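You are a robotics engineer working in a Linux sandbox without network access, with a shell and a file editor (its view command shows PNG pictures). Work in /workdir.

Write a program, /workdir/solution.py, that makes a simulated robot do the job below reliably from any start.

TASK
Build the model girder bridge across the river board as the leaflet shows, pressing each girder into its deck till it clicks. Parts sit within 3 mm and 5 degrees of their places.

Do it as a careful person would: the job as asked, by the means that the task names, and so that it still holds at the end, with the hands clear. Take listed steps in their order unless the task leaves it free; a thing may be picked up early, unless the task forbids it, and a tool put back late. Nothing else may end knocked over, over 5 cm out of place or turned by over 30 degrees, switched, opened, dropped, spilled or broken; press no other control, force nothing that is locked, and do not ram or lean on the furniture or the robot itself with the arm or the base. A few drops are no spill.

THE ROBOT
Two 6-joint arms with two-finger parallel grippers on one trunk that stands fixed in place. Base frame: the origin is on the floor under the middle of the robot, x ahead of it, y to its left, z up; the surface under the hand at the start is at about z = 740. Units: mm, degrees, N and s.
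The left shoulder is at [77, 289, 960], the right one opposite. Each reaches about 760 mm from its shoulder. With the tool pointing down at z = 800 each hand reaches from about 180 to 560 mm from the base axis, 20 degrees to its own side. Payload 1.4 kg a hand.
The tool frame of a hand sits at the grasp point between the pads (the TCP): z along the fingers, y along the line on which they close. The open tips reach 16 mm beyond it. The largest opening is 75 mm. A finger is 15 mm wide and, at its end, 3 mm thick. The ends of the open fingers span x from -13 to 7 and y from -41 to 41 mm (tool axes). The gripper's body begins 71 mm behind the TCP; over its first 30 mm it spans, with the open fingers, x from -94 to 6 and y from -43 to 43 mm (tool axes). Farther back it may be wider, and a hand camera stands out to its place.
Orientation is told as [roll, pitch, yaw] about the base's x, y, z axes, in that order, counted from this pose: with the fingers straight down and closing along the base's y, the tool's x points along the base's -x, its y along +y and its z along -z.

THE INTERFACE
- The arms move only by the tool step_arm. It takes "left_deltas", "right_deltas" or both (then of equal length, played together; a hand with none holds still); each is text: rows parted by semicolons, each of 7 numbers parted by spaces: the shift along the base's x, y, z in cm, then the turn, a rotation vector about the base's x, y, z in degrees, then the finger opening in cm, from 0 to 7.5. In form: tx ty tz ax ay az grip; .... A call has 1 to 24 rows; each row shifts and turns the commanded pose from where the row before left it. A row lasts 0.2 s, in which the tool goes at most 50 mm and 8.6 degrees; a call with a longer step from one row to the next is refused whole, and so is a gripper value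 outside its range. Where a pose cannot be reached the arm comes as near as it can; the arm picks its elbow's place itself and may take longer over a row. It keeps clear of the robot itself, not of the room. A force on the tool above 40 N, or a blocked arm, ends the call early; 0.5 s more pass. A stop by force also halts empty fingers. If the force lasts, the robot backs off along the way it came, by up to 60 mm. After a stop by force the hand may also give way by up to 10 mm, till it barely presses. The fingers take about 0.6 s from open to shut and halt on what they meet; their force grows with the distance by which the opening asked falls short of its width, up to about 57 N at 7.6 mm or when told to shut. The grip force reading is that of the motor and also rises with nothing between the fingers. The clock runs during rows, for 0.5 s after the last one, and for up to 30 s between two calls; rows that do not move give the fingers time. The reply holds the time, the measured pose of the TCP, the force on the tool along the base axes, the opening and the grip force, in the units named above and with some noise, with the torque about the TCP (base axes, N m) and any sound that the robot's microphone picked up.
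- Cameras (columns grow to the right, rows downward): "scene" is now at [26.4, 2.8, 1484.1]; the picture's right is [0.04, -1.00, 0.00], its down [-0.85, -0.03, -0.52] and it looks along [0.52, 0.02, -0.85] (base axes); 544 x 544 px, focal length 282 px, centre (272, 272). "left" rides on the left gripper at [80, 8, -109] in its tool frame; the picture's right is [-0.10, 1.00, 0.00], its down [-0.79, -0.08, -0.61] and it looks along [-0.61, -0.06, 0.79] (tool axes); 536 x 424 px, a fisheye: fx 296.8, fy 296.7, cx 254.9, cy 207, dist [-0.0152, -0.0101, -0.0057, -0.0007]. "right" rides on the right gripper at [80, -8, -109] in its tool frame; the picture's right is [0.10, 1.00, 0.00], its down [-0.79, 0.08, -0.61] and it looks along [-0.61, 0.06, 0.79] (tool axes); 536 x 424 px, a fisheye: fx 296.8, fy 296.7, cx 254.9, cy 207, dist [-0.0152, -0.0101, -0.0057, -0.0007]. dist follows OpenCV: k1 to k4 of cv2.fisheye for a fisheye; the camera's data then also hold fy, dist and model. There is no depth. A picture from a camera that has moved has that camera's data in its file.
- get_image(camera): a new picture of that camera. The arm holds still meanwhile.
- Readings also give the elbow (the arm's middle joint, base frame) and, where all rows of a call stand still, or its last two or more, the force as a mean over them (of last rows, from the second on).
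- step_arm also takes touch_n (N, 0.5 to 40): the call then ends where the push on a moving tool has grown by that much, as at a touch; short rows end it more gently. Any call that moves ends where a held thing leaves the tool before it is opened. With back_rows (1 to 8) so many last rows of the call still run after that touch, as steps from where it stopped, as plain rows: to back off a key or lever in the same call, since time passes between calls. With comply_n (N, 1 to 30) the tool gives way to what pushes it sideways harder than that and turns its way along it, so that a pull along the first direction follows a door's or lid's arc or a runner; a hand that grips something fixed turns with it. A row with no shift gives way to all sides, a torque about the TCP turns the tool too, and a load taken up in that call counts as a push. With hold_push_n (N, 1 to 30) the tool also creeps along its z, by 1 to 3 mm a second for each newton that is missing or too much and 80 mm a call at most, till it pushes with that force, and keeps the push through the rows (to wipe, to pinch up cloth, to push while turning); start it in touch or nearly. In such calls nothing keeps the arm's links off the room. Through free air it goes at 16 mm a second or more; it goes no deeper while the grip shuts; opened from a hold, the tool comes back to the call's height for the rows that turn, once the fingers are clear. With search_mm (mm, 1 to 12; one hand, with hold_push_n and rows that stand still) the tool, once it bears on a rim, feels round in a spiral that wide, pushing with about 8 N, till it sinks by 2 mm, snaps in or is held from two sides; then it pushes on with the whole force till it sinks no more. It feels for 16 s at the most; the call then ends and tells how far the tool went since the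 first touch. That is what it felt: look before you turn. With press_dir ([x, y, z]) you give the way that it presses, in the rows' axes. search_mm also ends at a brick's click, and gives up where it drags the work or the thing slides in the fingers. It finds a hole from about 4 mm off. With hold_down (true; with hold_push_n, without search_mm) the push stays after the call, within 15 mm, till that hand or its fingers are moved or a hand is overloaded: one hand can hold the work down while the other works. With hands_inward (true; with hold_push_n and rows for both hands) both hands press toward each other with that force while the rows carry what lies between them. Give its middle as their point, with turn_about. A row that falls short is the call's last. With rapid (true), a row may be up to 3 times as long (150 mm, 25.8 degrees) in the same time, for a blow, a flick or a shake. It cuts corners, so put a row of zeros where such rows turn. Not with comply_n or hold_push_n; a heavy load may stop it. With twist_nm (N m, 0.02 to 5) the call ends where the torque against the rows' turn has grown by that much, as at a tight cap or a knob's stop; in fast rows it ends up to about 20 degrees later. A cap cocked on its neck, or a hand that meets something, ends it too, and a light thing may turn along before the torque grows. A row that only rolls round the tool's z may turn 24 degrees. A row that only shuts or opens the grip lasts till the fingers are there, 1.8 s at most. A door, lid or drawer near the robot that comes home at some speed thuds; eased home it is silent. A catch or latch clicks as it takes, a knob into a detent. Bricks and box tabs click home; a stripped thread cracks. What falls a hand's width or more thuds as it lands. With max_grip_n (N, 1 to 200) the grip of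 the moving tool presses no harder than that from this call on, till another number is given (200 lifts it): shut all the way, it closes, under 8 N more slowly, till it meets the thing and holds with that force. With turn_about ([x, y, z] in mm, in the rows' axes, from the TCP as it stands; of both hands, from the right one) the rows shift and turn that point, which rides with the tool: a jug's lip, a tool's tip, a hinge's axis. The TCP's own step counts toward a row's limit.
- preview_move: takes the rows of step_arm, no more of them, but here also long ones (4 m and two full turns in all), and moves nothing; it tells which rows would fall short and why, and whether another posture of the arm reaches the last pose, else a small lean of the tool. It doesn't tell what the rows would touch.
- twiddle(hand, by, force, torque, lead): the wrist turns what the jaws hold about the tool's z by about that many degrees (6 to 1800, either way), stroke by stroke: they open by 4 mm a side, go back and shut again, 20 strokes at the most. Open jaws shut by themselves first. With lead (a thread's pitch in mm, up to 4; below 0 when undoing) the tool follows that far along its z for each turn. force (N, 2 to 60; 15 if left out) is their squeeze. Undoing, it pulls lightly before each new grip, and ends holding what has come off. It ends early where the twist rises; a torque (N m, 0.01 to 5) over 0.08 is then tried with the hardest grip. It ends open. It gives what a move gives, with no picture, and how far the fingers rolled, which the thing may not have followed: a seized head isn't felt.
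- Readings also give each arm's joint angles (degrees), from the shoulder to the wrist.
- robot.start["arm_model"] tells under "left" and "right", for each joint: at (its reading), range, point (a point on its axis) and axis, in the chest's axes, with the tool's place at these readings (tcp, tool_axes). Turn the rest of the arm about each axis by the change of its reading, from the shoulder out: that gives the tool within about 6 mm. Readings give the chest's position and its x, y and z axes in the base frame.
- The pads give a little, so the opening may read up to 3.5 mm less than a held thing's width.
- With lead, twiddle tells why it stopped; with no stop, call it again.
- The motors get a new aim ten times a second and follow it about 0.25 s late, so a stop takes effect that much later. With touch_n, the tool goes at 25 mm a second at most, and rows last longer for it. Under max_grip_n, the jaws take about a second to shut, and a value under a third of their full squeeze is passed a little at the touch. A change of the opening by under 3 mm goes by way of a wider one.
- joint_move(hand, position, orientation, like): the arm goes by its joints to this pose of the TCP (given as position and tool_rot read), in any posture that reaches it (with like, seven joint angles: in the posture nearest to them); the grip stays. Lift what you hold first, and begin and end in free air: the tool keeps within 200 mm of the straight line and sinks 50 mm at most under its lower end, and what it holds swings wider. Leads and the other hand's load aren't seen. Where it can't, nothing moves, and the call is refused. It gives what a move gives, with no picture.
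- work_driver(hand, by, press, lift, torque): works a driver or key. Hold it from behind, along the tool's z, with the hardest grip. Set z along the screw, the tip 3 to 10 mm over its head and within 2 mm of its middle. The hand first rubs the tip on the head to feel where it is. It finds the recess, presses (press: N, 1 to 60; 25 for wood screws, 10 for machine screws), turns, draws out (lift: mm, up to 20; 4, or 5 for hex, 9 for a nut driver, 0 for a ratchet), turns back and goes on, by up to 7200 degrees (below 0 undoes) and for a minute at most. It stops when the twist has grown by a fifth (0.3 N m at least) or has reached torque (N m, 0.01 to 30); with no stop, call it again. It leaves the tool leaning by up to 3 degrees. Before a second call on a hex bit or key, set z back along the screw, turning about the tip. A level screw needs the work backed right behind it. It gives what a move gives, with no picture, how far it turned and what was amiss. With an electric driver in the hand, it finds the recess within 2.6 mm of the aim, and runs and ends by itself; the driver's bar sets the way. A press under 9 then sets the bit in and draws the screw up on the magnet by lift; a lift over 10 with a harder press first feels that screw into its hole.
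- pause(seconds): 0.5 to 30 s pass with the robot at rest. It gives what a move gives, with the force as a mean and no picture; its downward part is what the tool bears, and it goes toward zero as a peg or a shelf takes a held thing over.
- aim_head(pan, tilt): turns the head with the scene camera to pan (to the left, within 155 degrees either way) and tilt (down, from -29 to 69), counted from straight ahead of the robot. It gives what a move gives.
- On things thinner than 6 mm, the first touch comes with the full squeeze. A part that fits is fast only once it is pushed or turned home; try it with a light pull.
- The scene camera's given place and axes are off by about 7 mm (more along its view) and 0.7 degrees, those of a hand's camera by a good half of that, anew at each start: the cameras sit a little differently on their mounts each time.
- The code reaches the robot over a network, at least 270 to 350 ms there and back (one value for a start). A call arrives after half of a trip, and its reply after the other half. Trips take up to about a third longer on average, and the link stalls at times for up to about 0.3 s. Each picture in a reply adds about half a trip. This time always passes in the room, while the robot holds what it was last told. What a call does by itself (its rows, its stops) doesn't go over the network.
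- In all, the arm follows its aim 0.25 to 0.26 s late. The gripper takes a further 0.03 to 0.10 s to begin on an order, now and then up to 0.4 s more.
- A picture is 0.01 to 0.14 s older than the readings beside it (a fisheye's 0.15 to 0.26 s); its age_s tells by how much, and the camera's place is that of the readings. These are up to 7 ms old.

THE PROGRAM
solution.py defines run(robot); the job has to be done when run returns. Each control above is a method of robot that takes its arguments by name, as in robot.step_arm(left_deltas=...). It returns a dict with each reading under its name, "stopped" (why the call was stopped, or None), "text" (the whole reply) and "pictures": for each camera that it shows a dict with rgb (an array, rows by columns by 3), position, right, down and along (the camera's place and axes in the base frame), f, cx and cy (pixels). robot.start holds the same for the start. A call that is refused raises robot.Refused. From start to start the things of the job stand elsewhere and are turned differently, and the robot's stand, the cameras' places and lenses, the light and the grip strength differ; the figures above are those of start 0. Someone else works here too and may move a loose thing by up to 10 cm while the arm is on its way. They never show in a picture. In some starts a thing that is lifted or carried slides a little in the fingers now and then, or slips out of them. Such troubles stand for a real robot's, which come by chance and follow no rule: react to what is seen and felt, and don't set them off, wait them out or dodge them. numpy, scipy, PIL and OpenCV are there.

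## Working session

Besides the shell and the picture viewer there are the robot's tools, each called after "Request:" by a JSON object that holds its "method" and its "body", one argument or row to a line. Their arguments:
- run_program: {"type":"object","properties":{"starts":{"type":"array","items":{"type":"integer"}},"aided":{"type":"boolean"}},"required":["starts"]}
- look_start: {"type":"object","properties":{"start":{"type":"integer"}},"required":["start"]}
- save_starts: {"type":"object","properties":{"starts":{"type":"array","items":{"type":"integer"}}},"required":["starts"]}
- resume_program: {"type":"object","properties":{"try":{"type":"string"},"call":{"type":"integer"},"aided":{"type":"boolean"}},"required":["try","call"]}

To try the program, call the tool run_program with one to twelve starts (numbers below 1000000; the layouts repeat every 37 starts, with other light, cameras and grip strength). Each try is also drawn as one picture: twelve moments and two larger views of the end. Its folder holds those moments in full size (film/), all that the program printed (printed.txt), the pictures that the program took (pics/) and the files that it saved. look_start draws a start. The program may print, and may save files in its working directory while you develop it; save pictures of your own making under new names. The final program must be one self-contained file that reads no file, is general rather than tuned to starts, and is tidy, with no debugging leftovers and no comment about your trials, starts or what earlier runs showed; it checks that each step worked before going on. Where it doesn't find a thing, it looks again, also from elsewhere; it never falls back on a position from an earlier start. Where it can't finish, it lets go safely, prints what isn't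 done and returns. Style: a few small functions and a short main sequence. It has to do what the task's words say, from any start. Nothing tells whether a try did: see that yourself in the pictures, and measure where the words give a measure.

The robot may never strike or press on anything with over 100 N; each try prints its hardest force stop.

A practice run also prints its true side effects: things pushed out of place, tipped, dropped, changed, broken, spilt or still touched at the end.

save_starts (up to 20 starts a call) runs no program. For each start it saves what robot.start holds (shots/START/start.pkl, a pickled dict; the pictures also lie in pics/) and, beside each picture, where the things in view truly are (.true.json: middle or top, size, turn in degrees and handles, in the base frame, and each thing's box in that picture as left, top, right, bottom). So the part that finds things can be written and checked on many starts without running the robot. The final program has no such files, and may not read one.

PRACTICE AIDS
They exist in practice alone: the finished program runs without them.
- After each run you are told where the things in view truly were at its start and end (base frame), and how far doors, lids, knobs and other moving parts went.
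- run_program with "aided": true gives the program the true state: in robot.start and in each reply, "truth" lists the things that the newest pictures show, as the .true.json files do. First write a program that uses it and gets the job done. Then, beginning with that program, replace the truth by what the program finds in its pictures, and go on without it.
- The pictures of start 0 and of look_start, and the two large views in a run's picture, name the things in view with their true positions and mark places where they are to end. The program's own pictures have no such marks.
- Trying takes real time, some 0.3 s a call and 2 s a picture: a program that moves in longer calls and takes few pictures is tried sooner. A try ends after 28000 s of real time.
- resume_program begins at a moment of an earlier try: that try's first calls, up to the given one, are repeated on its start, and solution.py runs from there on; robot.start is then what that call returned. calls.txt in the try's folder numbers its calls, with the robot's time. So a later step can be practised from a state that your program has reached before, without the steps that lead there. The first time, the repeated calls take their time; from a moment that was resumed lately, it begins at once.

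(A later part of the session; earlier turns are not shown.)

```bash
cd /workdir && grep -n '==\|STOP\|TEXT\|Trying\|TRUTH\|take\|settle\|LOST\|built\|Stopped' runs/023_start26/log.txt | cut -c1-260
```

```text
20:  take river board left 13 3.3 [-22 0 32.5] [-0.9 0 -0.3] [0.3 0 -0.9]
91:== install abutment [0 -182.6 20] call 88 t 173.2 cpu 42
92:  take abutment left 102 12.4 [0 0 42] [-0.2 -0.8 -0.5] [0.1 0.5 -0.9]
113:   settle 0 True [-0.4 -0.3]
117:  take abutment right 101 1.9 [0 0 42] [0 -0.8 -0.6] [0 0.6 -0.8]
139:   settle 0 True [0.4 0.3]
143:== install abutment [0 182.6 20] call 145 t 278.9 cpu 58
144:  take abutment left 30 1.5 [-22 0 42] [-0.8 0.2 -0.5] [0.5 -0.1 -0.9]
166:   settle 0 True [-0.4 0.1]
170:== install footing [0 0 20] call 171 t 330.0 cpu 68
171:  take footing left 179 2.9 [20 0 15] [0 -1 -0.2] [-0.1 0.2 -1]
192:   settle 0 True [0 -0.2]
196:== install pier [0 0 40] call 196 t 380.0 cpu 81
197:  take pier left 104 0.5 [0 0 25] [-0.5 -0.8 -0.3] [0.2 0.3 -0.9]
218:   settle 0 True [-0.3 0.5]
222:== install deck [0 -92 76] call 220 t 429.2 cpu 93
223:  take deck left 163 3.4 [0 15 12.5] [0 -0.8 0.6] [0 -0.6 -0.8]
230:   STOP 233 stopped in row 2 (left hand): the force on the tool passed its limit at 48 N (the readings are from after the stop); the commanded pose is now the measured one
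231:   TEXT 233 ['stops so far: 1, the hardest at 48 N', 'stopped in row 2 (left hand): the force on the tool passed its limit at 48 N (the readings are from after the stop); the commanded pose is now the measured one']
232:Trying again: the left arm was stopped in row 2 (left hand): the force on the tool passed its limit at 48 N (the readings are from after the stop); the commanded pose is now the measured one.
233:   TRUTH [([435.0, 21.0, 760.0], -87.0, 0), ([422.0, 236.0, 760.0], -87.0, 0)]
234:   TEXT 234 ['stops so far: 1, the hardest at 48 N']
235:   TEXT 235 ['stops so far: 1, the hardest at 48 N']
236:   TEXT 236 ['stops so far: 1, the hardest at 48 N']
237:   TEXT 237 ['stops so far: 1, the hardest at 48 N']
238:   TEXT 238 ['stops so far: 1, the hardest at 48 N']
239:   TEXT 239 ['stops so far: 1, the hardest at 48 N']
240:   TEXT 240 ['stops so far: 1, the hardest at 48 N']
242:   TEXT 241 ['stops so far: 1, the hardest at 48 N']
243:   TEXT 242 ['stops so far: 1, the hardest at 48 N']
247:   TRUTH [([435.0, 21.0, 760.0], -87.0, 0), ([422.0, 236.0, 760.0], -87.0, 0)]
248:== install deck [0 92 76] call 243 t 471.3 cpu 99
249:  take deck left 160 3.3 [0 15 12.5] [0 0.9 0.3] [0 0.3 -0.9]
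250:   TEXT 244 ['stops so far: 1, the hardest at 48 N']
253:   TEXT 246 ['stops so far: 1, the hardest at 48 N']
256:   TEXT 248 ['stops so far: 1, the hardest at 48 N']
259:   TEXT 250 ['stops so far: 1, the hardest at 48 N']
261:   TEXT 251 ['stops so far: 1, the hardest at 48 N']
262:   TEXT 252 ['stops so far: 1, the hardest at 48 N']
264:   TEXT 254 ['stops so far: 1, the hardest at 48 N']
265:   TEXT 255 ['stops so far: 1, the hardest at 48 N']
267:   TEXT 256 ['stops so far: 1, the hardest at 48 N']
268:   TEXT 257 ['stops so far: 1, the hardest at 48 N']
272:   TEXT 259 ['stops so far: 1, the hardest at 48 N']
278:   TEXT 262 ['stops so far: 1, the hardest at 48 N']
280:   TEXT 263 ['stops so far: 1, the hardest at 48 N']
282:   TEXT 264 ['stops so far: 1, the hardest at 48 N']
284:   TEXT 265 ['stops so far: 1, the hardest at 48 N']
288:   TEXT 267 ['stops so far: 1, the hardest at 48 N']
289:   settle 0 True [0 -0.4]
290:   TEXT 268 ['stops so far: 1, the hardest at 48 N']
291:   TEXT 269 ['stops so far: 1, the hardest at 48 N']
292:   TEXT 270 ['stops so far: 1, the hardest at 48 N']
296:== install deck [0 -92 76] call 271 t 532.1 cpu 108
297:  take deck left 222 11.9 [0 55 12.5] [0 -0.9 0.3] [0 -0.3 -0.9]
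298:   TEXT 272 ['stops so far: 1, the hardest at 48 N']
299:   TEXT 273 ['stops so far: 1, the hardest at 48 N']
301:   TEXT 274 ['stops so far: 1, the hardest at 48 N']
304:   TEXT 276 ['stops so far: 1, the hardest at 48 N']
307:   TEXT 278 ['stops so far: 1, the hardest at 48 N']
310:   TEXT 280 ['stops so far: 1, the hardest at 48 N']
311:   TEXT 281 ['stops so far: 1, the hardest at 48 N']
312:   TEXT 282 ['stops so far: 1, the hardest at 48 N']
314:   TEXT 283 ['stops so far: 1, the hardest at 48 N']
315:   TEXT 284 ['stops so far: 1, the hardest at 48 N']
317:   TEXT 286 ['stops so far: 1, the hardest at 48 N']
319:   TEXT 287 ['stops so far: 1, the hardest at 48 N']
320:   TEXT 288 ['stops so far: 1, the hardest at 48 N']
324:   TEXT 290 ['stops so far: 1, the hardest at 48 N']
330:   TEXT 293 ['stops so far: 1, the hardest at 48 N']
332:   TEXT 294 ['stops so far: 1, the hardest at 48 N']
334:   TEXT 295 ['stops so far: 1, the hardest at 48 N']
336:   TEXT 296 ['stops so far: 1, the hardest at 48 N']
340:   TEXT 298 ['stops so far: 1, the hardest at 48 N']
341:   settle 0 True [0.5 0.9]
342:   TEXT 299 ['stops so far: 1, the hardest at 48 N']
343:   TEXT 300 ['stops so far: 1, the hardest at 48 N']
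344:   TEXT 301 ['stops so far: 1, the hardest at 48 N']
348:== install girder [23.5 0 2] call 302 t 591.9 cpu 118
349:  take girder right 44 5.7 [0 -47 67] [0.2 0.6 0.8] [0.2 0.7 -0.6]
350:   TEXT 303 ['left hand out of reach, approached as far as the arm can: row 17 (row 17: joint 4 at its end (1 is at the shoulder); short by 11.0 mm and 1.0 degrees)', 'stops so far: 1, the hardest at 48 N']
351:   TEXT 304 ['stops so far: 1, the hardest at 48 N']
353:   TEXT 305 ['stops so far: 1, the hardest at 48 N']
354:   TEXT 306 ['stops so far: 1, the hardest at 48 N']
358:   TEXT 308 ['stops so far: 1, the hardest at 48 N']
361:   TEXT 310 ['stops so far: 1, the hardest at 48 N']
364:   TEXT 312 ['stops so far: 1, the hardest at 48 N']
366:   TEXT 313 ['stops so far: 1, the hardest at 48 N']
367:   TEXT 314 ['stops so far: 1, the hardest at 48 N']
368:   TEXT 315 ['stops so far: 1, the hardest at 48 N']
370:   TEXT 316 ['stops so far: 1, the hardest at 48 N']
372:   TEXT 317 ['stops so far: 1, the hardest at 48 N']
376:   TEXT 319 ['stops so far: 1, the hardest at 48 N']
384:   TEXT 322 ['stops so far: 1, the hardest at 48 N']
386:   TEXT 323 ['stops so far: 1, the hardest at 48 N']
388:   TEXT 324 ['stops so far: 1, the hardest at 48 N']
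390:   TEXT 325 ['stops so far: 1, the hardest at 48 N']
395:   TEXT 327 ['heard: snap', 'stops so far: 1, the hardest at 48 N']
396:   TEXT 328 ['stops so far: 1, the hardest at 48 N']
397:   settle 0 True [0 0]
398:   TEXT 329 ['stops so far: 1, the hardest at 48 N']
399:   TEXT 330 ['stops so far: 1, the hardest at 48 N']
400:   TEXT 331 ['stops so far: 1, the hardest at 48 N']
405:== install girder [-23.5 0 2] call 332 t 660.2 cpu 132
406:  take girder left 373 42.9 [0 -26 67.5] [-0.3 -1 0] [1 -0.3 0]
407:   TEXT 333 ['stops so far: 1, the hardest at 48 N']
409:   TEXT 334 ['stops so far: 1, the hardest at 48 N']
413:   TEXT 336 ['stops so far: 1, the hardest at 48 N']
414:   TEXT 337 ['stops so far: 1, the hardest at 48 N']
415:   TEXT 338 ['stops so far: 1, the hardest at 48 N']
416:   TEXT 339 ['stops so far: 1, the hardest at 48 N']
417:   TEXT 340 ['stops so far: 1, the hardest at 48 N']
420:   TEXT 342 ['stops so far: 1, the hardest at 48 N']
421:   TEXT 343 ['stops so far: 1, the hardest at 48 N']
424:   TEXT 345 ['stops so far: 1, the hardest at 48 N']
426:   TEXT 346 ['stops so far: 1, the hardest at 48 N']
427:   TEXT 347 ['stops so far: 1, the hardest at 48 N']
428:   TEXT 348 ['stops so far: 1, the hardest at 48 N']
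430:   TEXT 349 ['stops so far: 1, the hardest at 48 N']
431:   TEXT 350 ['stops so far: 1, the hardest at 48 N']
434:  take girder right 412 15.7 [0 26 67.5] [-1 0 0] [0 1 0]
435:   TEXT 352 ['stops so far: 1, the hardest at 48 N']
438:   TEXT 354 ['stops so far: 1, the hardest at 48 N']
439:   TEXT 355 ['stops so far: 1, the hardest at 48 N']
442:   TEXT 357 ['stops so far: 1, the hardest at 48 N']
443:   TEXT 358 ['stops so far: 1, the hardest at 48 N']
444:   TEXT 359 ['stops so far: 1, the hardest at 48 N']
447:   TEXT 361 ['stops so far: 1, the hardest at 48 N']
449:   TEXT 362 ['stops so far: 1, the hardest at 48 N']
450:   TEXT 363 ['stops so far: 1, the hardest at 48 N']
451:   TEXT 364 ['stops so far: 1, the hardest at 48 N']
452:   TEXT 365 ['stops so far: 1, the hardest at 48 N']
453:   TEXT 366 ['stops so far: 1, the hardest at 48 N']
454:   TEXT 367 ['stops so far: 1, the hardest at 48 N']
456:   TEXT 368 ['stops so far: 1, the hardest at 48 N']
458:   TEXT 369 ['stops so far: 1, the hardest at 48 N']
462:   TEXT 371 ['stops so far: 1, the hardest at 48 N']
470:   TEXT 374 ['stops so far: 1, the hardest at 48 N']
472:   TEXT 375 ['stops so far: 1, the hardest at 48 N']
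474:   TEXT 376 ['stops so far: 1, the hardest at 48 N']
476:   TEXT 377 ['stops so far: 1, the hardest at 48 N']
481:   TEXT 379 ['heard: snap', 'stops so far: 1, the hardest at 48 N']
482:   TEXT 380 ['stops so far: 1, the hardest at 48 N']
483:   settle 0 True [0 0]
484:   TEXT 381 ['stops so far: 1, the hardest at 48 N']
485:   TEXT 382 ['stops so far: 1, the hardest at 48 N']
486:   TEXT 383 ['stops so far: 1, the hardest at 48 N']
491:  take rack right 46 1.2 [-25 0 20] [-0.3 -0.9 -0.2] [0.1 0.2 -1]
492:   TEXT 385 ['stops so far: 1, the hardest at 48 N']
494:   TEXT 386 ['stops so far: 1, the hardest at 48 N']
495:   TEXT 387 ['stops so far: 1, the hardest at 48 N']
498:   TEXT 389 ['stops so far: 1, the hardest at 48 N']
501:   TEXT 391 ['stops so far: 1, the hardest at 48 N']
504:   TEXT 393 ['stops so far: 1, the hardest at 48 N']
506:   TEXT 394 ['stops so far: 1, the hardest at 48 N']
507:   TEXT 395 ['stops so far: 1, the hardest at 48 N']
509:   TEXT 397 ['stops so far: 1, the hardest at 48 N']
511:   TEXT 399 ['stops so far: 1, the hardest at 48 N']
513:   TEXT 401 ['stops so far: 1, the hardest at 48 N']
515:   TEXT 403 ['stops so far: 1, the hardest at 48 N']
518:   TEXT 405 ['stops so far: 1, the hardest at 48 N']
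521:   TEXT 407 ['stops so far: 1, the hardest at 48 N']
522:   TEXT 408 ['stops so far: 1, the hardest at 48 N']
523:   TEXT 409 ['stops so far: 1, the hardest at 48 N']
524:== install girder [-23.5 0 2] call 409 t 818.4 cpu 156
525:  take girder right 94 1.7 [0 -24 67] [-0.2 -0.7 -0.6] [0.2 0.6 -0.8]
526:   TEXT 410 ['stops so far: 1, the hardest at 48 N']
530:   TEXT 412 ['stops so far: 1, the hardest at 48 N']
533:   TEXT 414 ['stops so far: 1, the hardest at 48 N']
534:   TEXT 415 ['stops so far: 1, the hardest at 48 N']
535:   TEXT 416 ['stops so far: 1, the hardest at 48 N']
538:   TEXT 418 ['stops so far: 1, the hardest at 48 N']
539:   TEXT 419 ['stops so far: 1, the hardest at 48 N']
541:   TEXT 420 ['stops so far: 1, the hardest at 48 N']
542:   TEXT 421 ['stops so far: 1, the hardest at 48 N']
543:   STOP 422 stopped in row 24 (right hand): the force on the tool passed its limit at 40 N (the readings are from after the stop); the commanded pose is now the measured one
544:   TEXT 422 ['stops so far: 2, the hardest at 48 N', 'stopped in row 24 (right hand): the force on the tool passed its limit at 40 N (the readings are from after the stop); the commanded pose is now the measured one']
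545:Trying again: the right arm was stopped in row 24 (right hand): the force on the tool passed its limit at 40 N (the readings are from after the stop); the commanded pose is now the measured one.
546:   TRUTH [([576.0, 46.0, 859.0], -89.0, 0), ([570.0, 231.0, 859.0], 92.0, 0), ([518.0, 21.0, 910.0], -89.0, 1), ([555.0, -256.0, 787.0], -105.0, 0)]
547:   TEXT 423 ['stops so far: 2, the hardest at 48 N']
548:   STOP 424 stopped in row 2 (right hand): the force on the tool passed its limit at 40 N (the readings are from after the stop); the commanded pose is now the measured one
549:   TEXT 424 ['stops so far: 3, the hardest at 48 N', 'stopped in row 2 (right hand): the force on the tool passed its limit at 40 N (the readings are from after the stop); the commanded pose is now the measured one']
550:Trying again: the right arm was stopped in row 2 (right hand): the force on the tool passed its limit at 40 N (the readings are from after the stop); the commanded pose is now the measured one.
551:   TRUTH [([576.0, 46.0, 859.0], -89.0, 0), ([570.0, 231.0, 859.0], 92.0, 0), ([512.0, 18.0, 874.0], -89.0, 5), ([555.0, -256.0, 787.0], -105.0, 0)]
552:   TEXT 425 ['stops so far: 3, the hardest at 48 N']
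553:   STOP 426 stopped in row 4 (right hand): the force on the tool passed its limit at 40 N (the readings are from after the stop); the commanded pose is now the measured one
554:   TEXT 426 ['stops so far: 4, the hardest at 48 N', 'stopped in row 4 (right hand): the force on the tool passed its limit at 40 N (the readings are from after the stop); the commanded pose is now the measured one']
555:Trying again: the right arm was stopped in row 4 (right hand): the force on the tool passed its limit at 40 N (the readings are from after the stop); the commanded pose is now the measured one.
556:   TRUTH [([576.0, 46.0, 859.0], -89.0, 0), ([570.0, 231.0, 859.0], 92.0, 0), ([514.0, 19.0, 868.0], -89.0, 5), ([555.0, -256.0, 787.0], -105.0, 0)]
557:   TEXT 427 ['stops so far: 4, the hardest at 48 N']
558:   STOP 428 stopped in row 3 (right hand): the force on the tool passed its limit at 40 N (the readings are from after the stop); the commanded pose is now the measured one
559:   TEXT 428 ['stops so far: 5, the hardest at 48 N', 'stopped in row 3 (right hand): the force on the tool passed its limit at 40 N (the readings are from after the stop); the commanded pose is now the measured one']
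560:Trying again: the right arm was stopped in row 3 (right hand): the force on the tool passed its limit at 40 N (the readings are from after the stop); the commanded pose is now the measured one.
561:   TRUTH [([576.0, 46.0, 859.0], -89.0, 0), ([570.0, 231.0, 859.0], 92.0, 0), ([504.0, 13.0, 827.0], -89.0, 10), ([555.0, -256.0, 787.0], -105.0, 0)]
562:   TEXT 429 ['stops so far: 5, the hardest at 48 N']
563:   STOP 430 stopped in row 3 (right hand): the force on the tool passed its limit at 40 N (the readings are from after the stop); the commanded pose is now the measured one
564:   TEXT 430 ['stops so far: 6, the hardest at 48 N', 'stopped in row 3 (right hand): the force on the tool passed its limit at 40 N (the readings are from after the stop); the commanded pose is now the measured one']
565:Trying again: the right arm was stopped in row 3 (right hand): the force on the tool passed its limit at 40 N (the readings are from after the stop); the commanded pose is now the measured one.
566:   TRUTH [([576.0, 46.0, 859.0], -89.0, 0), ([570.0, 231.0, 859.0], 92.0, 0), ([505.0, 13.0, 826.0], -89.0, 10), ([555.0, -256.0, 787.0], -105.0, 0)]
```

```bash
cd /workdir && grep -n '==\|STOP\|TEXT\|Trying\|TRUTH\|take\|settle\|LOST\|built\|Stopped' runs/023_start4/log.txt | cut -c1-260; cat runs/023_start4/printed.txt | tail -20
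```

```text
78:== install abutment [0 -182.6 20] call 56 t 157.9 cpu 40
79:  take abutment left 104 10.1 [0 0 42] [-0.9 -0.2 -0.3] [0.3 0.1 -0.9]
100:   settle 0 True [-0.5 -0.3]
104:  take abutment right 103 0.0 [0 0 42] [0 -0.9 -0.5] [0 0.5 -0.9]
126:   settle 0 True [0.3 -0.1]
130:== install abutment [0 182.6 20] call 111 t 263.7 cpu 56
131:  take abutment left 102 0.1 [0 0 42] [-0.4 0.8 -0.5] [0.3 -0.4 -0.9]
153:   settle 0 True [-0.3 0.4]
157:== install footing [0 0 20] call 138 t 316.9 cpu 65
158:  take footing left 106 3.5 [0 0 15] [-0.7 0.7 -0.2] [0.1 -0.2 -1]
179:   settle 0 True [0 0.3]
183:== install pier [0 0 40] call 165 t 373.5 cpu 80
184:  take pier left 105 0.3 [0 0 25] [0.2 -0.9 -0.3] [-0.1 0.3 -1]
205:   settle 0 True [-0.5 -0.2]
209:== install deck [0 -92 76] call 191 t 432.5 cpu 93
210:  take deck right 151 0.8 [0 15 12.5] [0 -0.9 -0.3] [0 0.3 -0.9]
235:   settle 0 True [0 0.6]
239:== install deck [0 92 76] call 224 t 499.9 cpu 103
240:  take deck left 152 0.7 [0 15 12.5] [0 0.9 -0.3] [0 -0.3 -0.9]
265:   settle 0 True [0.3 0.5]
269:== install girder [23.5 0 2] call 253 t 561.6 cpu 114
270:  take girder right 183 0.5 [0 0 67] [0 -0.6 0.8] [0 -0.8 -0.6]
298:   TEXT 279 ['heard: snap']
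299:   settle 0 True [0 0]
304:== install girder [23.5 0 2] call 284 t 637.5 cpu 127
305:  take girder right 95 2.3 [0 -24 67] [0 0.8 -0.6] [0 -0.6 -0.8]
333:   TEXT 310 ['heard: snap']
334:   settle 0 True [0 0]
339:== install girder [-23.5 0 2] call 315 t 712.8 cpu 141
340:  take girder right 168 0.6 [0 0 67] [0 0.9 -0.5] [0 -0.5 -0.9]
368:   TEXT 342 ['heard: snap']
369:   settle 0 True [0 0]
374:== install girder [-23.5 0 2] call 347 t 795.5 cpu 156
375:  take girder right 168 0.6 [0 0 67] [0 0.9 -0.5] [0 -0.5 -0.9]
403:   TEXT 373 ['heard: snap']
404:   settle 0 True [0 0]
409:== install bracing [0 0 75] call 378 t 880.9 cpu 171
410:  take bracing right 336 10.9 [23.6 24 11] [0 -0.9 0.3] [0 -0.3 -0.9]
438:   settle 0 True [0.2 -0.1]
443:== install bracing [0 0 75] call 408 t 947.2 cpu 182
444:  take bracing left 330 11.1 [23.6 24 11] [0 0.9 -0.3] [0 -0.3 -0.9]
446:   TEXT 410 ["left hand out of reach, approached as far as the arm can: row 18 (row 18: the arm would meet the robot's body; short by 15.0 mm and 0.0 degrees)"]
452:Trying again: the bracing is not where it was.
453:   TRUTH [([456.0, -114.0, 896.0], 92.0, 0), ([198.0, 56.0, 757.0], -91.0, 0)]
458:   TRUTH [([456.0, -114.0, 896.0], 92.0, 0), ([198.0, 56.0, 757.0], -91.0, 0)]
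459:== install bracing [0 0 75] call 422 t 981.3 cpu 187
460:  take bracing left 309 14.9 [23.6 -24 11] [0 0.9 0.4] [0 0.4 -0.9]
461:   TEXT 423 ["left hand out of reach, approached as far as the arm can: row 22 (row 22: the arm would meet the robot's body; short by 19.0 mm and 1.0 degrees)"]
469:   STOP 439 stopped in row 1 (left hand): the force on the tool passed its limit at 40 N (the readings are from after the stop); the commanded pose is now the measured one
470:   TEXT 439 ['stops so far: 1, the hardest at 40 N', 'stopped in row 1 (left hand): the force on the tool passed its limit at 40 N (the readings are from after the stop); the commanded pose is now the measured one']
471:Trying again: the left arm was stopped in row 1 (left hand): the force on the tool passed its limit at 40 N (the readings are from after the stop); the commanded pose is now the measured one.
472:   TRUTH [([456.0, -114.0, 896.0], 92.0, 0), ([197.0, 73.0, 757.0], -93.0, 0)]
473:   TEXT 440 ['stops so far: 1, the hardest at 40 N']
474:   TEXT 441 ['stops so far: 1, the hardest at 40 N']
475:   TEXT 442 ['stops so far: 1, the hardest at 40 N']
476:   TEXT 443 ['stops so far: 1, the hardest at 40 N']
477:   TEXT 444 ['stops so far: 1, the hardest at 40 N']
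478:   TEXT 445 ['stops so far: 1, the hardest at 40 N']
479:   TEXT 446 ['stops so far: 1, the hardest at 40 N']
481:   TEXT 447 ['stops so far: 1, the hardest at 40 N']
485:   TRUTH [([456.0, -114.0, 896.0], 92.0, 0), ([193.0, 71.0, 757.0], -91.0, 0)]
486:== install bracing [0 0 75] call 448 t 1028.3 cpu 191
487:  take bracing right 297 16.3 [23.6 -24 11] [0 -0.8 -0.6] [0 0.6 -0.8]
488:   TEXT 449 ['stops so far: 1, the hardest at 40 N']
490:   TEXT 450 ['stops so far: 1, the hardest at 40 N']
491:   TEXT 451 ['stops so far: 1, the hardest at 40 N']
494:   TEXT 453 ['stops so far: 1, the hardest at 40 N']
495:   TEXT 454 ['stops so far: 1, the hardest at 40 N']
498:   TEXT 456 ['stops so far: 1, the hardest at 40 N']
501:   TEXT 458 ['stops so far: 1, the hardest at 40 N']
503:   TEXT 459 ['stops so far: 1, the hardest at 40 N']
504:   TEXT 460 ['stops so far: 1, the hardest at 40 N']
506:   TEXT 462 ['stops so far: 1, the hardest at 40 N']
508:   TEXT 463 ['stops so far: 1, the hardest at 40 N']
512:   TEXT 465 ['stops so far: 1, the hardest at 40 N']
520:   TEXT 468 ['stops so far: 1, the hardest at 40 N']
522:   TEXT 469 ['stops so far: 1, the hardest at 40 N']
524:   TEXT 470 ['stops so far: 1, the hardest at 40 N']
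526:   TEXT 471 ['stops so far: 1, the hardest at 40 N']
531:   TEXT 473 ['stops so far: 1, the hardest at 40 N']
532:   settle 0 True [0.1 -0.2]
533:   TEXT 474 ['stops so far: 1, the hardest at 40 N']
534:   TEXT 475 ['stops so far: 1, the hardest at 40 N']
535:   TEXT 476 ['stops so far: 1, the hardest at 40 N']
540:   TEXT 478 ['stops so far: 1, the hardest at 40 N']
542:   TEXT 479 ['stops so far: 1, the hardest at 40 N']
557:   TEXT 481 ['stops so far: 1, the hardest at 40 N']
562:   TEXT 483 ['stops so far: 1, the hardest at 40 N']
564:   TEXT 484 ['stops so far: 1, the hardest at 40 N']
568:   TEXT 486 ['stops so far: 1, the hardest at 40 N']
572:The bridge is built.
573:   TEXT 488 ['stops so far: 1, the hardest at 40 N']
troubles 2 seated 12
calls 488 t 1131.6 cpu 213
```

```bash
cd /workdir && sed -n '222,232p;524,570p' runs/023_start26/log.txt | grep -v "TEXT" | cut -c1-220; sed -n '443,486p' runs/023_start4/log.txt | grep -v "TEXT.*stops so far" | cut -c1-220; head -30 runs/023_start26/calls.txt | cut -c1-300
```

```text
== install deck [0 -92 76] call 220 t 429.2 cpu 93
  take deck left 163 3.4 [0 15 12.5] [0 -0.8 0.6] [0 -0.6 -0.8]
  swing left 222 at [428.5 288.8 810] miss [-0.3 -2.8 -4.6 -0.2 -0.3 0.2] q [21 46 7 53 -37 -69]
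  #223 deck ok 0.74/218 0.74/218 0.74/219 0.58/100 0.58/98 0.56/75 0.74/218 0.74/218 0.74/218 d[-3.6 -3.2 2.5 -0.4 0.7 0.5] err[8.2 1.7 -0.2 -0.6]
  move left 225 calls 2 miss [-0.9 -0.1 0.6 -0.1 -0.1 -0.2]
  #226 deck ok 0.73/206 0.73/206 0.73/207 d[-1.5 -1.5 0.8 -0.1 0.1 -0.2] err[8.1 1.7 -0.1 -0.5]
  move left 231 calls 5 miss [0.1 -1.3 1.5 -0.7 -0.7 -0.3]
  #232 deck ok 0.30/-55 0.71/182 0.71/183 d[-3.5 -5.7 -4.6 0.1 0.6 -0.6] err[7.5 -3.8 -0.6 -1.1]
   STOP 233 stopped in row 2 (left hand): the force on the tool passed its limit at 48 N (the readings are from after the stop); the commanded pose is now the measured one
Trying again: the left arm was stopped in row 2 (left hand): the force on the tool passed its limit at 48 N (the readings are from after the stop); the commanded pose is now the measured one.
== install girder [-23.5 0 2] call 409 t 818.4 cpu 156
  take girder right 94 1.7 [0 -24 67] [-0.2 -0.7 -0.6] [0.2 0.6 -0.8]
  swing right 410 at [488.6 -305.7 858.1] miss [-1.2 1.4 -3.2 0.4 0 -0.1] q [-12 33 1 49 44 -84]
  #411 rack ok 0.65/96 0.10/-244 0.15/-151 0.07/-256 0.10/-230 0.07/-274 0.65/96 0.65/96 0.64/95 d[-0.8 0.4 -0.2 -0.2 0.1 0.5] err[0.8 -2.6 0.5 -1]
  #411 girder ok 0.67/23 0.69/24 0.69/24 d[0 0 0 0 0 0] err[-0.3 -2.4 0.9 -1.1]
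  move right 412 calls 1 miss [0.3 0.2 -0.4 0.2 0.6 -0.3]
  #413 girder ok 0.56/19 0.58/19 0.58/19 d[-0.5 0.8 0.1 0.1 0.1 0.1] err[-0.3 -2.4 0.9 -1.1]
  move right 416 calls 3 miss [-0.8 -0.2 0.5 -0.2 -0.2 0.2]
  #417 girder ok 0.52/16 0.52/16 0.52/16 d[0.4 -0.5 -0.6 -0.1 0 0] err[-0.3 -2.4 0.9 -1.1]
  move right 419 calls 2 miss [-0.4 0.2 -0.6 0.1 0 -0.2]
   STOP 422 stopped in row 24 (right hand): the force on the tool passed its limit at 40 N (the readings are from after the stop); the commanded pose is now the measured one
Trying again: the right arm was stopped in row 24 (right hand): the force on the tool passed its limit at 40 N (the readings are from after the stop); the commanded pose is now the measured one.
   TRUTH [([576.0, 46.0, 859.0], -89.0, 0), ([570.0, 231.0, 859.0], 92.0, 0), ([518.0, 21.0, 910.0], -89.0, 1), ([555.0, -256.0, 787.0], -105.0, 0)]
   STOP 424 stopped in row 2 (right hand): the force on the tool passed its limit at 40 N (the readings are from after the stop); the commanded pose is now the measured one
Trying again: the right arm was stopped in row 2 (right hand): the force on the tool passed its limit at 40 N (the readings are from after the stop); the commanded pose is now the measured one.
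   TRUTH [([576.0, 46.0, 859.0], -89.0, 0), ([570.0, 231.0, 859.0], 92.0, 0), ([512.0, 18.0, 874.0], -89.0, 5), ([555.0, -256.0, 787.0], -105.0, 0)]
   STOP 426 stopped in row 4 (right hand): the force on the tool passed its limit at 40 N (the readings are from after the stop); the commanded pose is now the measured one
Trying again: the right arm was stopped in row 4 (right hand): the force on the tool passed its limit at 40 N (the readings are from after the stop); the commanded pose is now the measured one.
   TRUTH [([576.0, 46.0, 859.0], -89.0, 0), ([570.0, 231.0, 859.0], 92.0, 0), ([514.0, 19.0, 868.0], -89.0, 5), ([555.0, -256.0, 787.0], -105.0, 0)]
   STOP 428 stopped in row 3 (right hand): the force on the tool passed its limit at 40 N (the readings are from after the stop); the commanded pose is now the measured one
Trying again: the right arm was stopped in row 3 (right hand): the force on the tool passed its limit at 40 N (the readings are from after the stop); the commanded pose is now the measured one.
   TRUTH [([576.0, 46.0, 859.0], -89.0, 0), ([570.0, 231.0, 859.0], 92.0, 0), ([504.0, 13.0, 827.0], -89.0, 10), ([555.0, -256.0, 787.0], -105.0, 0)]
   STOP 430 stopped in row 3 (right hand): the force on the tool passed its limit at 40 N (the readings are from after the stop); the commanded pose is now the measured one
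Trying again: the right arm was stopped in row 3 (right hand): the force on the tool passed its limit at 40 N (the readings are from after the stop); the commanded pose is now the measured one.
   TRUTH [([576.0, 46.0, 859.0], -89.0, 0), ([570.0, 231.0, 859.0], 92.0, 0), ([505.0, 13.0, 826.0], -89.0, 10), ([555.0, -256.0, 787.0], -105.0, 0)]
Traceback (most recent call last):
  File "solution.py", line 1617, in run
    try: (globals().get('trial') or _run)(robot)
         ~~~~~~~~~~~~~~~~~~~~~~~~~~~~~~~~^^^^^^^
== install bracing [0 0 75] call 408 t 947.2 cpu 182
  take bracing left 330 11.1 [23.6 24 11] [0 0.9 -0.3] [0 -0.3 -0.9]
  swing right 409 at [270 -440 975] miss [-0.8 -1.6 -1.8 -0.3 0.3 -0.1] q [-34 4 11 75 -2 1]
   TEXT 410 ["left hand out of reach, approached as far as the arm can: row 18 (row 18: the arm would meet the robot's body; short by 15.0 mm and 0.0 degrees)"]
  swing left 410 at [226.5 102.6 818.5] miss [0.7 1.2 -12.8 0.1 0.3 -0.3] q [-51 -2 51 22 -13 35]
  #411 bracing NO 0.42/0 0.15/-96 0.19/-82 0.42/-1 0.13/-102 0.12/-110 0.42/0 0.42/0 0.42/0 d[0 0 0 0 0 0] err
  #411 bracing ok 0.42/6 0.42/6 0.42/5 d[0.5 -1.1 -0.5 -0.4 0 0] err[5.6 1.6 -0.7 1]
  move left 412 calls 1 miss [-0.8 0.7 -1.2 0 -0.1 0.2]
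  #413 bracing NO 0.39/-1 0.40/0 0.40/0 d[0 0 0 0 0 0] err
Trying again: the bracing is not where it was.
   TRUTH [([456.0, -114.0, 896.0], 92.0, 0), ([198.0, 56.0, 757.0], -91.0, 0)]
  swing right 420 at [270 -440 975] miss [0.1 -0.5 0.4 -0.1 -0.3 0] q [-34 4 11 75 -3 1]
  swing left 421 at [214.9 45.8 871] miss [0.5 4.2 -3 0.4 -0.3 0.4] q [-53 23 13 59 -8 -39]
  #422 river board ok 0.81/82 0.81/82 0.81/81 d[-2.5 1.3 -2.4 0.1 0.4 0.1] err[8.1 5 0.5 1.1]
  #422 bracing ok 0.68/94 0.68/94 0.26/-62 0.14/-117 0.16/-112 0.21/-79 0.69/114 0.69/111 0.69/108 d[-0.6 0 0 0.5 -1.4 0.3] err[5 1.6 -0.7 1.3]
   TRUTH [([456.0, -114.0, 896.0], 92.0, 0), ([198.0, 56.0, 757.0], -91.0, 0)]
== install bracing [0 0 75] call 422 t 981.3 cpu 187
  take bracing left 309 14.9 [23.6 -24 11] [0 0.9 0.4] [0 0.4 -0.9]
   TEXT 423 ["left hand out of reach, approached as far as the arm can: row 22 (row 22: the arm would meet the robot's body; short by 19.0 mm and 1.0 degrees)"]
  swing left 423 at [225 14.7 818.5] miss [3 -1.1 -44.5 0.1 0.2 -1.7] q [-69 42 -10 74 7 16]
  #424 bracing ok 0.74/123 0.74/123 0.17/-92 0.17/-97 0.74/130 0.42/0 0.74/137 0.74/138 0.74/138 d[-0.3 2.8 2.7 0.1 1.3 -0.3] err[4.9 1.8 0 1.2]
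  move left 426 calls 2 miss [0.5 -0.5 -0.1 -0.2 -0.1 0.4]
  #427 bracing ok 0.67/110 0.67/110 0.68/111 d[0 0.8 0.2 -0.1 0.1 0.1] err[4.9 1.8 0 1.2]
  move left 432 calls 5 miss [1 -3.3 -2.1 -0.7 -0.4 -0.1]
  #433 bracing ok 0.27/-44 0.65/103 0.65/104 d[0.8 6.8 -2 -0.2 -0.1 0.4] err[6.8 0.2 -0.4 0.5]
  move left 438 calls 5 miss [1 -3.7 -2.1 -0.8 0 0.1]
   STOP 439 stopped in row 1 (left hand): the force on the tool passed its limit at 40 N (the readings are from after the stop); the commanded pose is now the measured one
Trying again: the left arm was stopped in row 1 (left hand): the force on the tool passed its limit at 40 N (the readings are from after the stop); the commanded pose is now the measured one.
   TRUTH [([456.0, -114.0, 896.0], 92.0, 0), ([197.0, 73.0, 757.0], -93.0, 0)]
  swing right 446 at [270 -440 975] miss [-0.2 0.4 -0.6 0 0.1 0.2] q [-34 4 11 75 -3 1]
  swing left 447 at [215.2 52.5 871.2] miss [-0.8 -2.9 -2.8 0.4 0 0] q [-51 21 16 58 -7 -38]
  #448 river board ok 0.81/60 0.81/59 0.81/59 d[-1.6 2.6 -2.1 0.2 0.4 0.5] err[8.1 5.1 0.5 1.1]
  #448 bracing ok 0.61/74 0.15/-117 0.35/-27 0.55/53 0.14/-110 0.23/-75 0.25/-66 0.67/94 0.67/94 d[-5.3 8.5 0 -0.2 -0.7 -0.3] err[5.9 0.6 -0.6 1.3]
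   TRUTH [([456.0, -114.0, 896.0], 92.0, 0), ([193.0, 71.0, 757.0], -91.0, 0)]
== install bracing [0 0 75] call 448 t 1028.3 cpu 191
1 4.5 s step_arm
2 6.0 s aim_head
3 6.3 s get_image
4 13.0 s step_arm
5 14.0 s step_arm
6 14.3 s get_image
7 18.2 s step_arm
8 18.5 s get_image
9 23.6 s step_arm
10 23.9 s get_image
11 27.4 s step_arm
12 27.7 s get_image
13 34.0 s step_arm
14 38.1 s step_arm
15 38.4 s get_image
16 42.0 s step_arm
17 42.3 s get_image
18 47.5 s step_arm
19 47.8 s get_image
20 51.0 s step_arm
21 51.3 s get_image
22 54.0 s step_arm
23 54.2 s get_image
24 57.8 s step_arm
25 58.1 s get_image
26 60.1 s step_arm
27 60.4 s get_image
28 62.1 s step_arm
29 64.7 s step_arm
30 66.1 s step_arm
```

```bash
cd /workdir && ls runs/023_start26 | grep -v '^o' ; grep -n '^42[0-9]\|^43[0-9]\|^23[0-4]' runs/023_start26/calls.txt | cut -c1-400; cat dev/m.py
```

```text
calls.txt
film
film.png
log.txt
pics
printed.txt
solution.py
start.pkl
views.pkl
230:230 448.9 s step_arm
231:231 450.1 s step_arm
232:232 450.4 s get_image
233:233 452.1 s step_arm
234:234 453.3 s step_arm
420:420 837.4 s step_arm
421:421 839.0 s step_arm
422:422 844.9 s step_arm
423:423 846.1 s step_arm
424:424 847.6 s step_arm
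425:425 848.8 s step_arm
426:426 850.7 s step_arm
427:427 851.9 s step_arm
428:428 853.1 s step_arm
429:429 854.3 s step_arm
430:430 855.6 s step_arm
import sys,cv2,numpy as np,glob
a=sys.argv[1].split('.'); run=glob.glob('/workdir/runs/%03d_start%s'%(int(a[0]),a[1] if len(a)>1 else '*'))[0]; ns=[int(a) for a in sys.argv[2:]]
cols=1 if len(ns)==1 else 2 if len(ns)<=4 else 3
w={1:1072,2:800,3:600}[cols]; h=w*424//536
ims=[cv2.resize(cv2.imread('%s/o%03d.jpg'%(run,n)),(w,h),interpolation=cv2.INTER_AREA) for n in ns]
while len(ims)%cols: ims.append(ims[0]*0)
cv2.imwrite('/workdir/v/a.png',np.vstack([np.hstack(ims[i:i+cols]) for i in range(0,len(ims),cols)]))
```

```bash
cd /workdir && python dev/m.py 23.26 223 226 232 242 && cp v/a.png v/b.png && python dev/m.py 23.4 411 413 427 433; ls runs/023_start26/film runs/023_start26/pics | head -30
```

```text
runs/023_start26/film:
00_0s.png
01_34s.png
02_60s.png
03_98s.png
04_150s.png
05_217s.png
06_274s.png
07_380s.png
08_525s.png
09_685s.png
10_761s.png
11_856s.png

runs/023_start26/pics:
000_left.json
000_left.png
000_right.json
000_right.png
000_scene.json
000_scene.png
004_scene.json
004_scene.png
008_right.json
008_right.png
011_right.json
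011_right.png
014_right.json
014_right.png
016_right.json[ WARN:0@0.030] global loadsave.cpp:275 findDecoder imread_('/workdir/runs/023_start26/o242.jpg'): can't open/read file: check file path/integrity
Traceback (most recent call last):
  File "/workdir/dev/m.py", line 5, in <module>
    ims=[cv2.resize(cv2.imread('%s/o%03d.jpg'%(run,n)),(w,h),interpolation=cv2.INTER_AREA) for n in ns]
         ~~~~~~~~~~^^^^^^^^^^^^^^^^^^^^^^^^^^^^^^^^^^^^^^^^^^^^^^^^^^^^^^^^^^^^^^^^^^^^^^^
cv2.error: OpenCV(4.12.0) /io/opencv/modules/imgproc/src/resize.cpp:4208: error: (-215:Assertion failed) !ssize.empty() in function 'resize'
```

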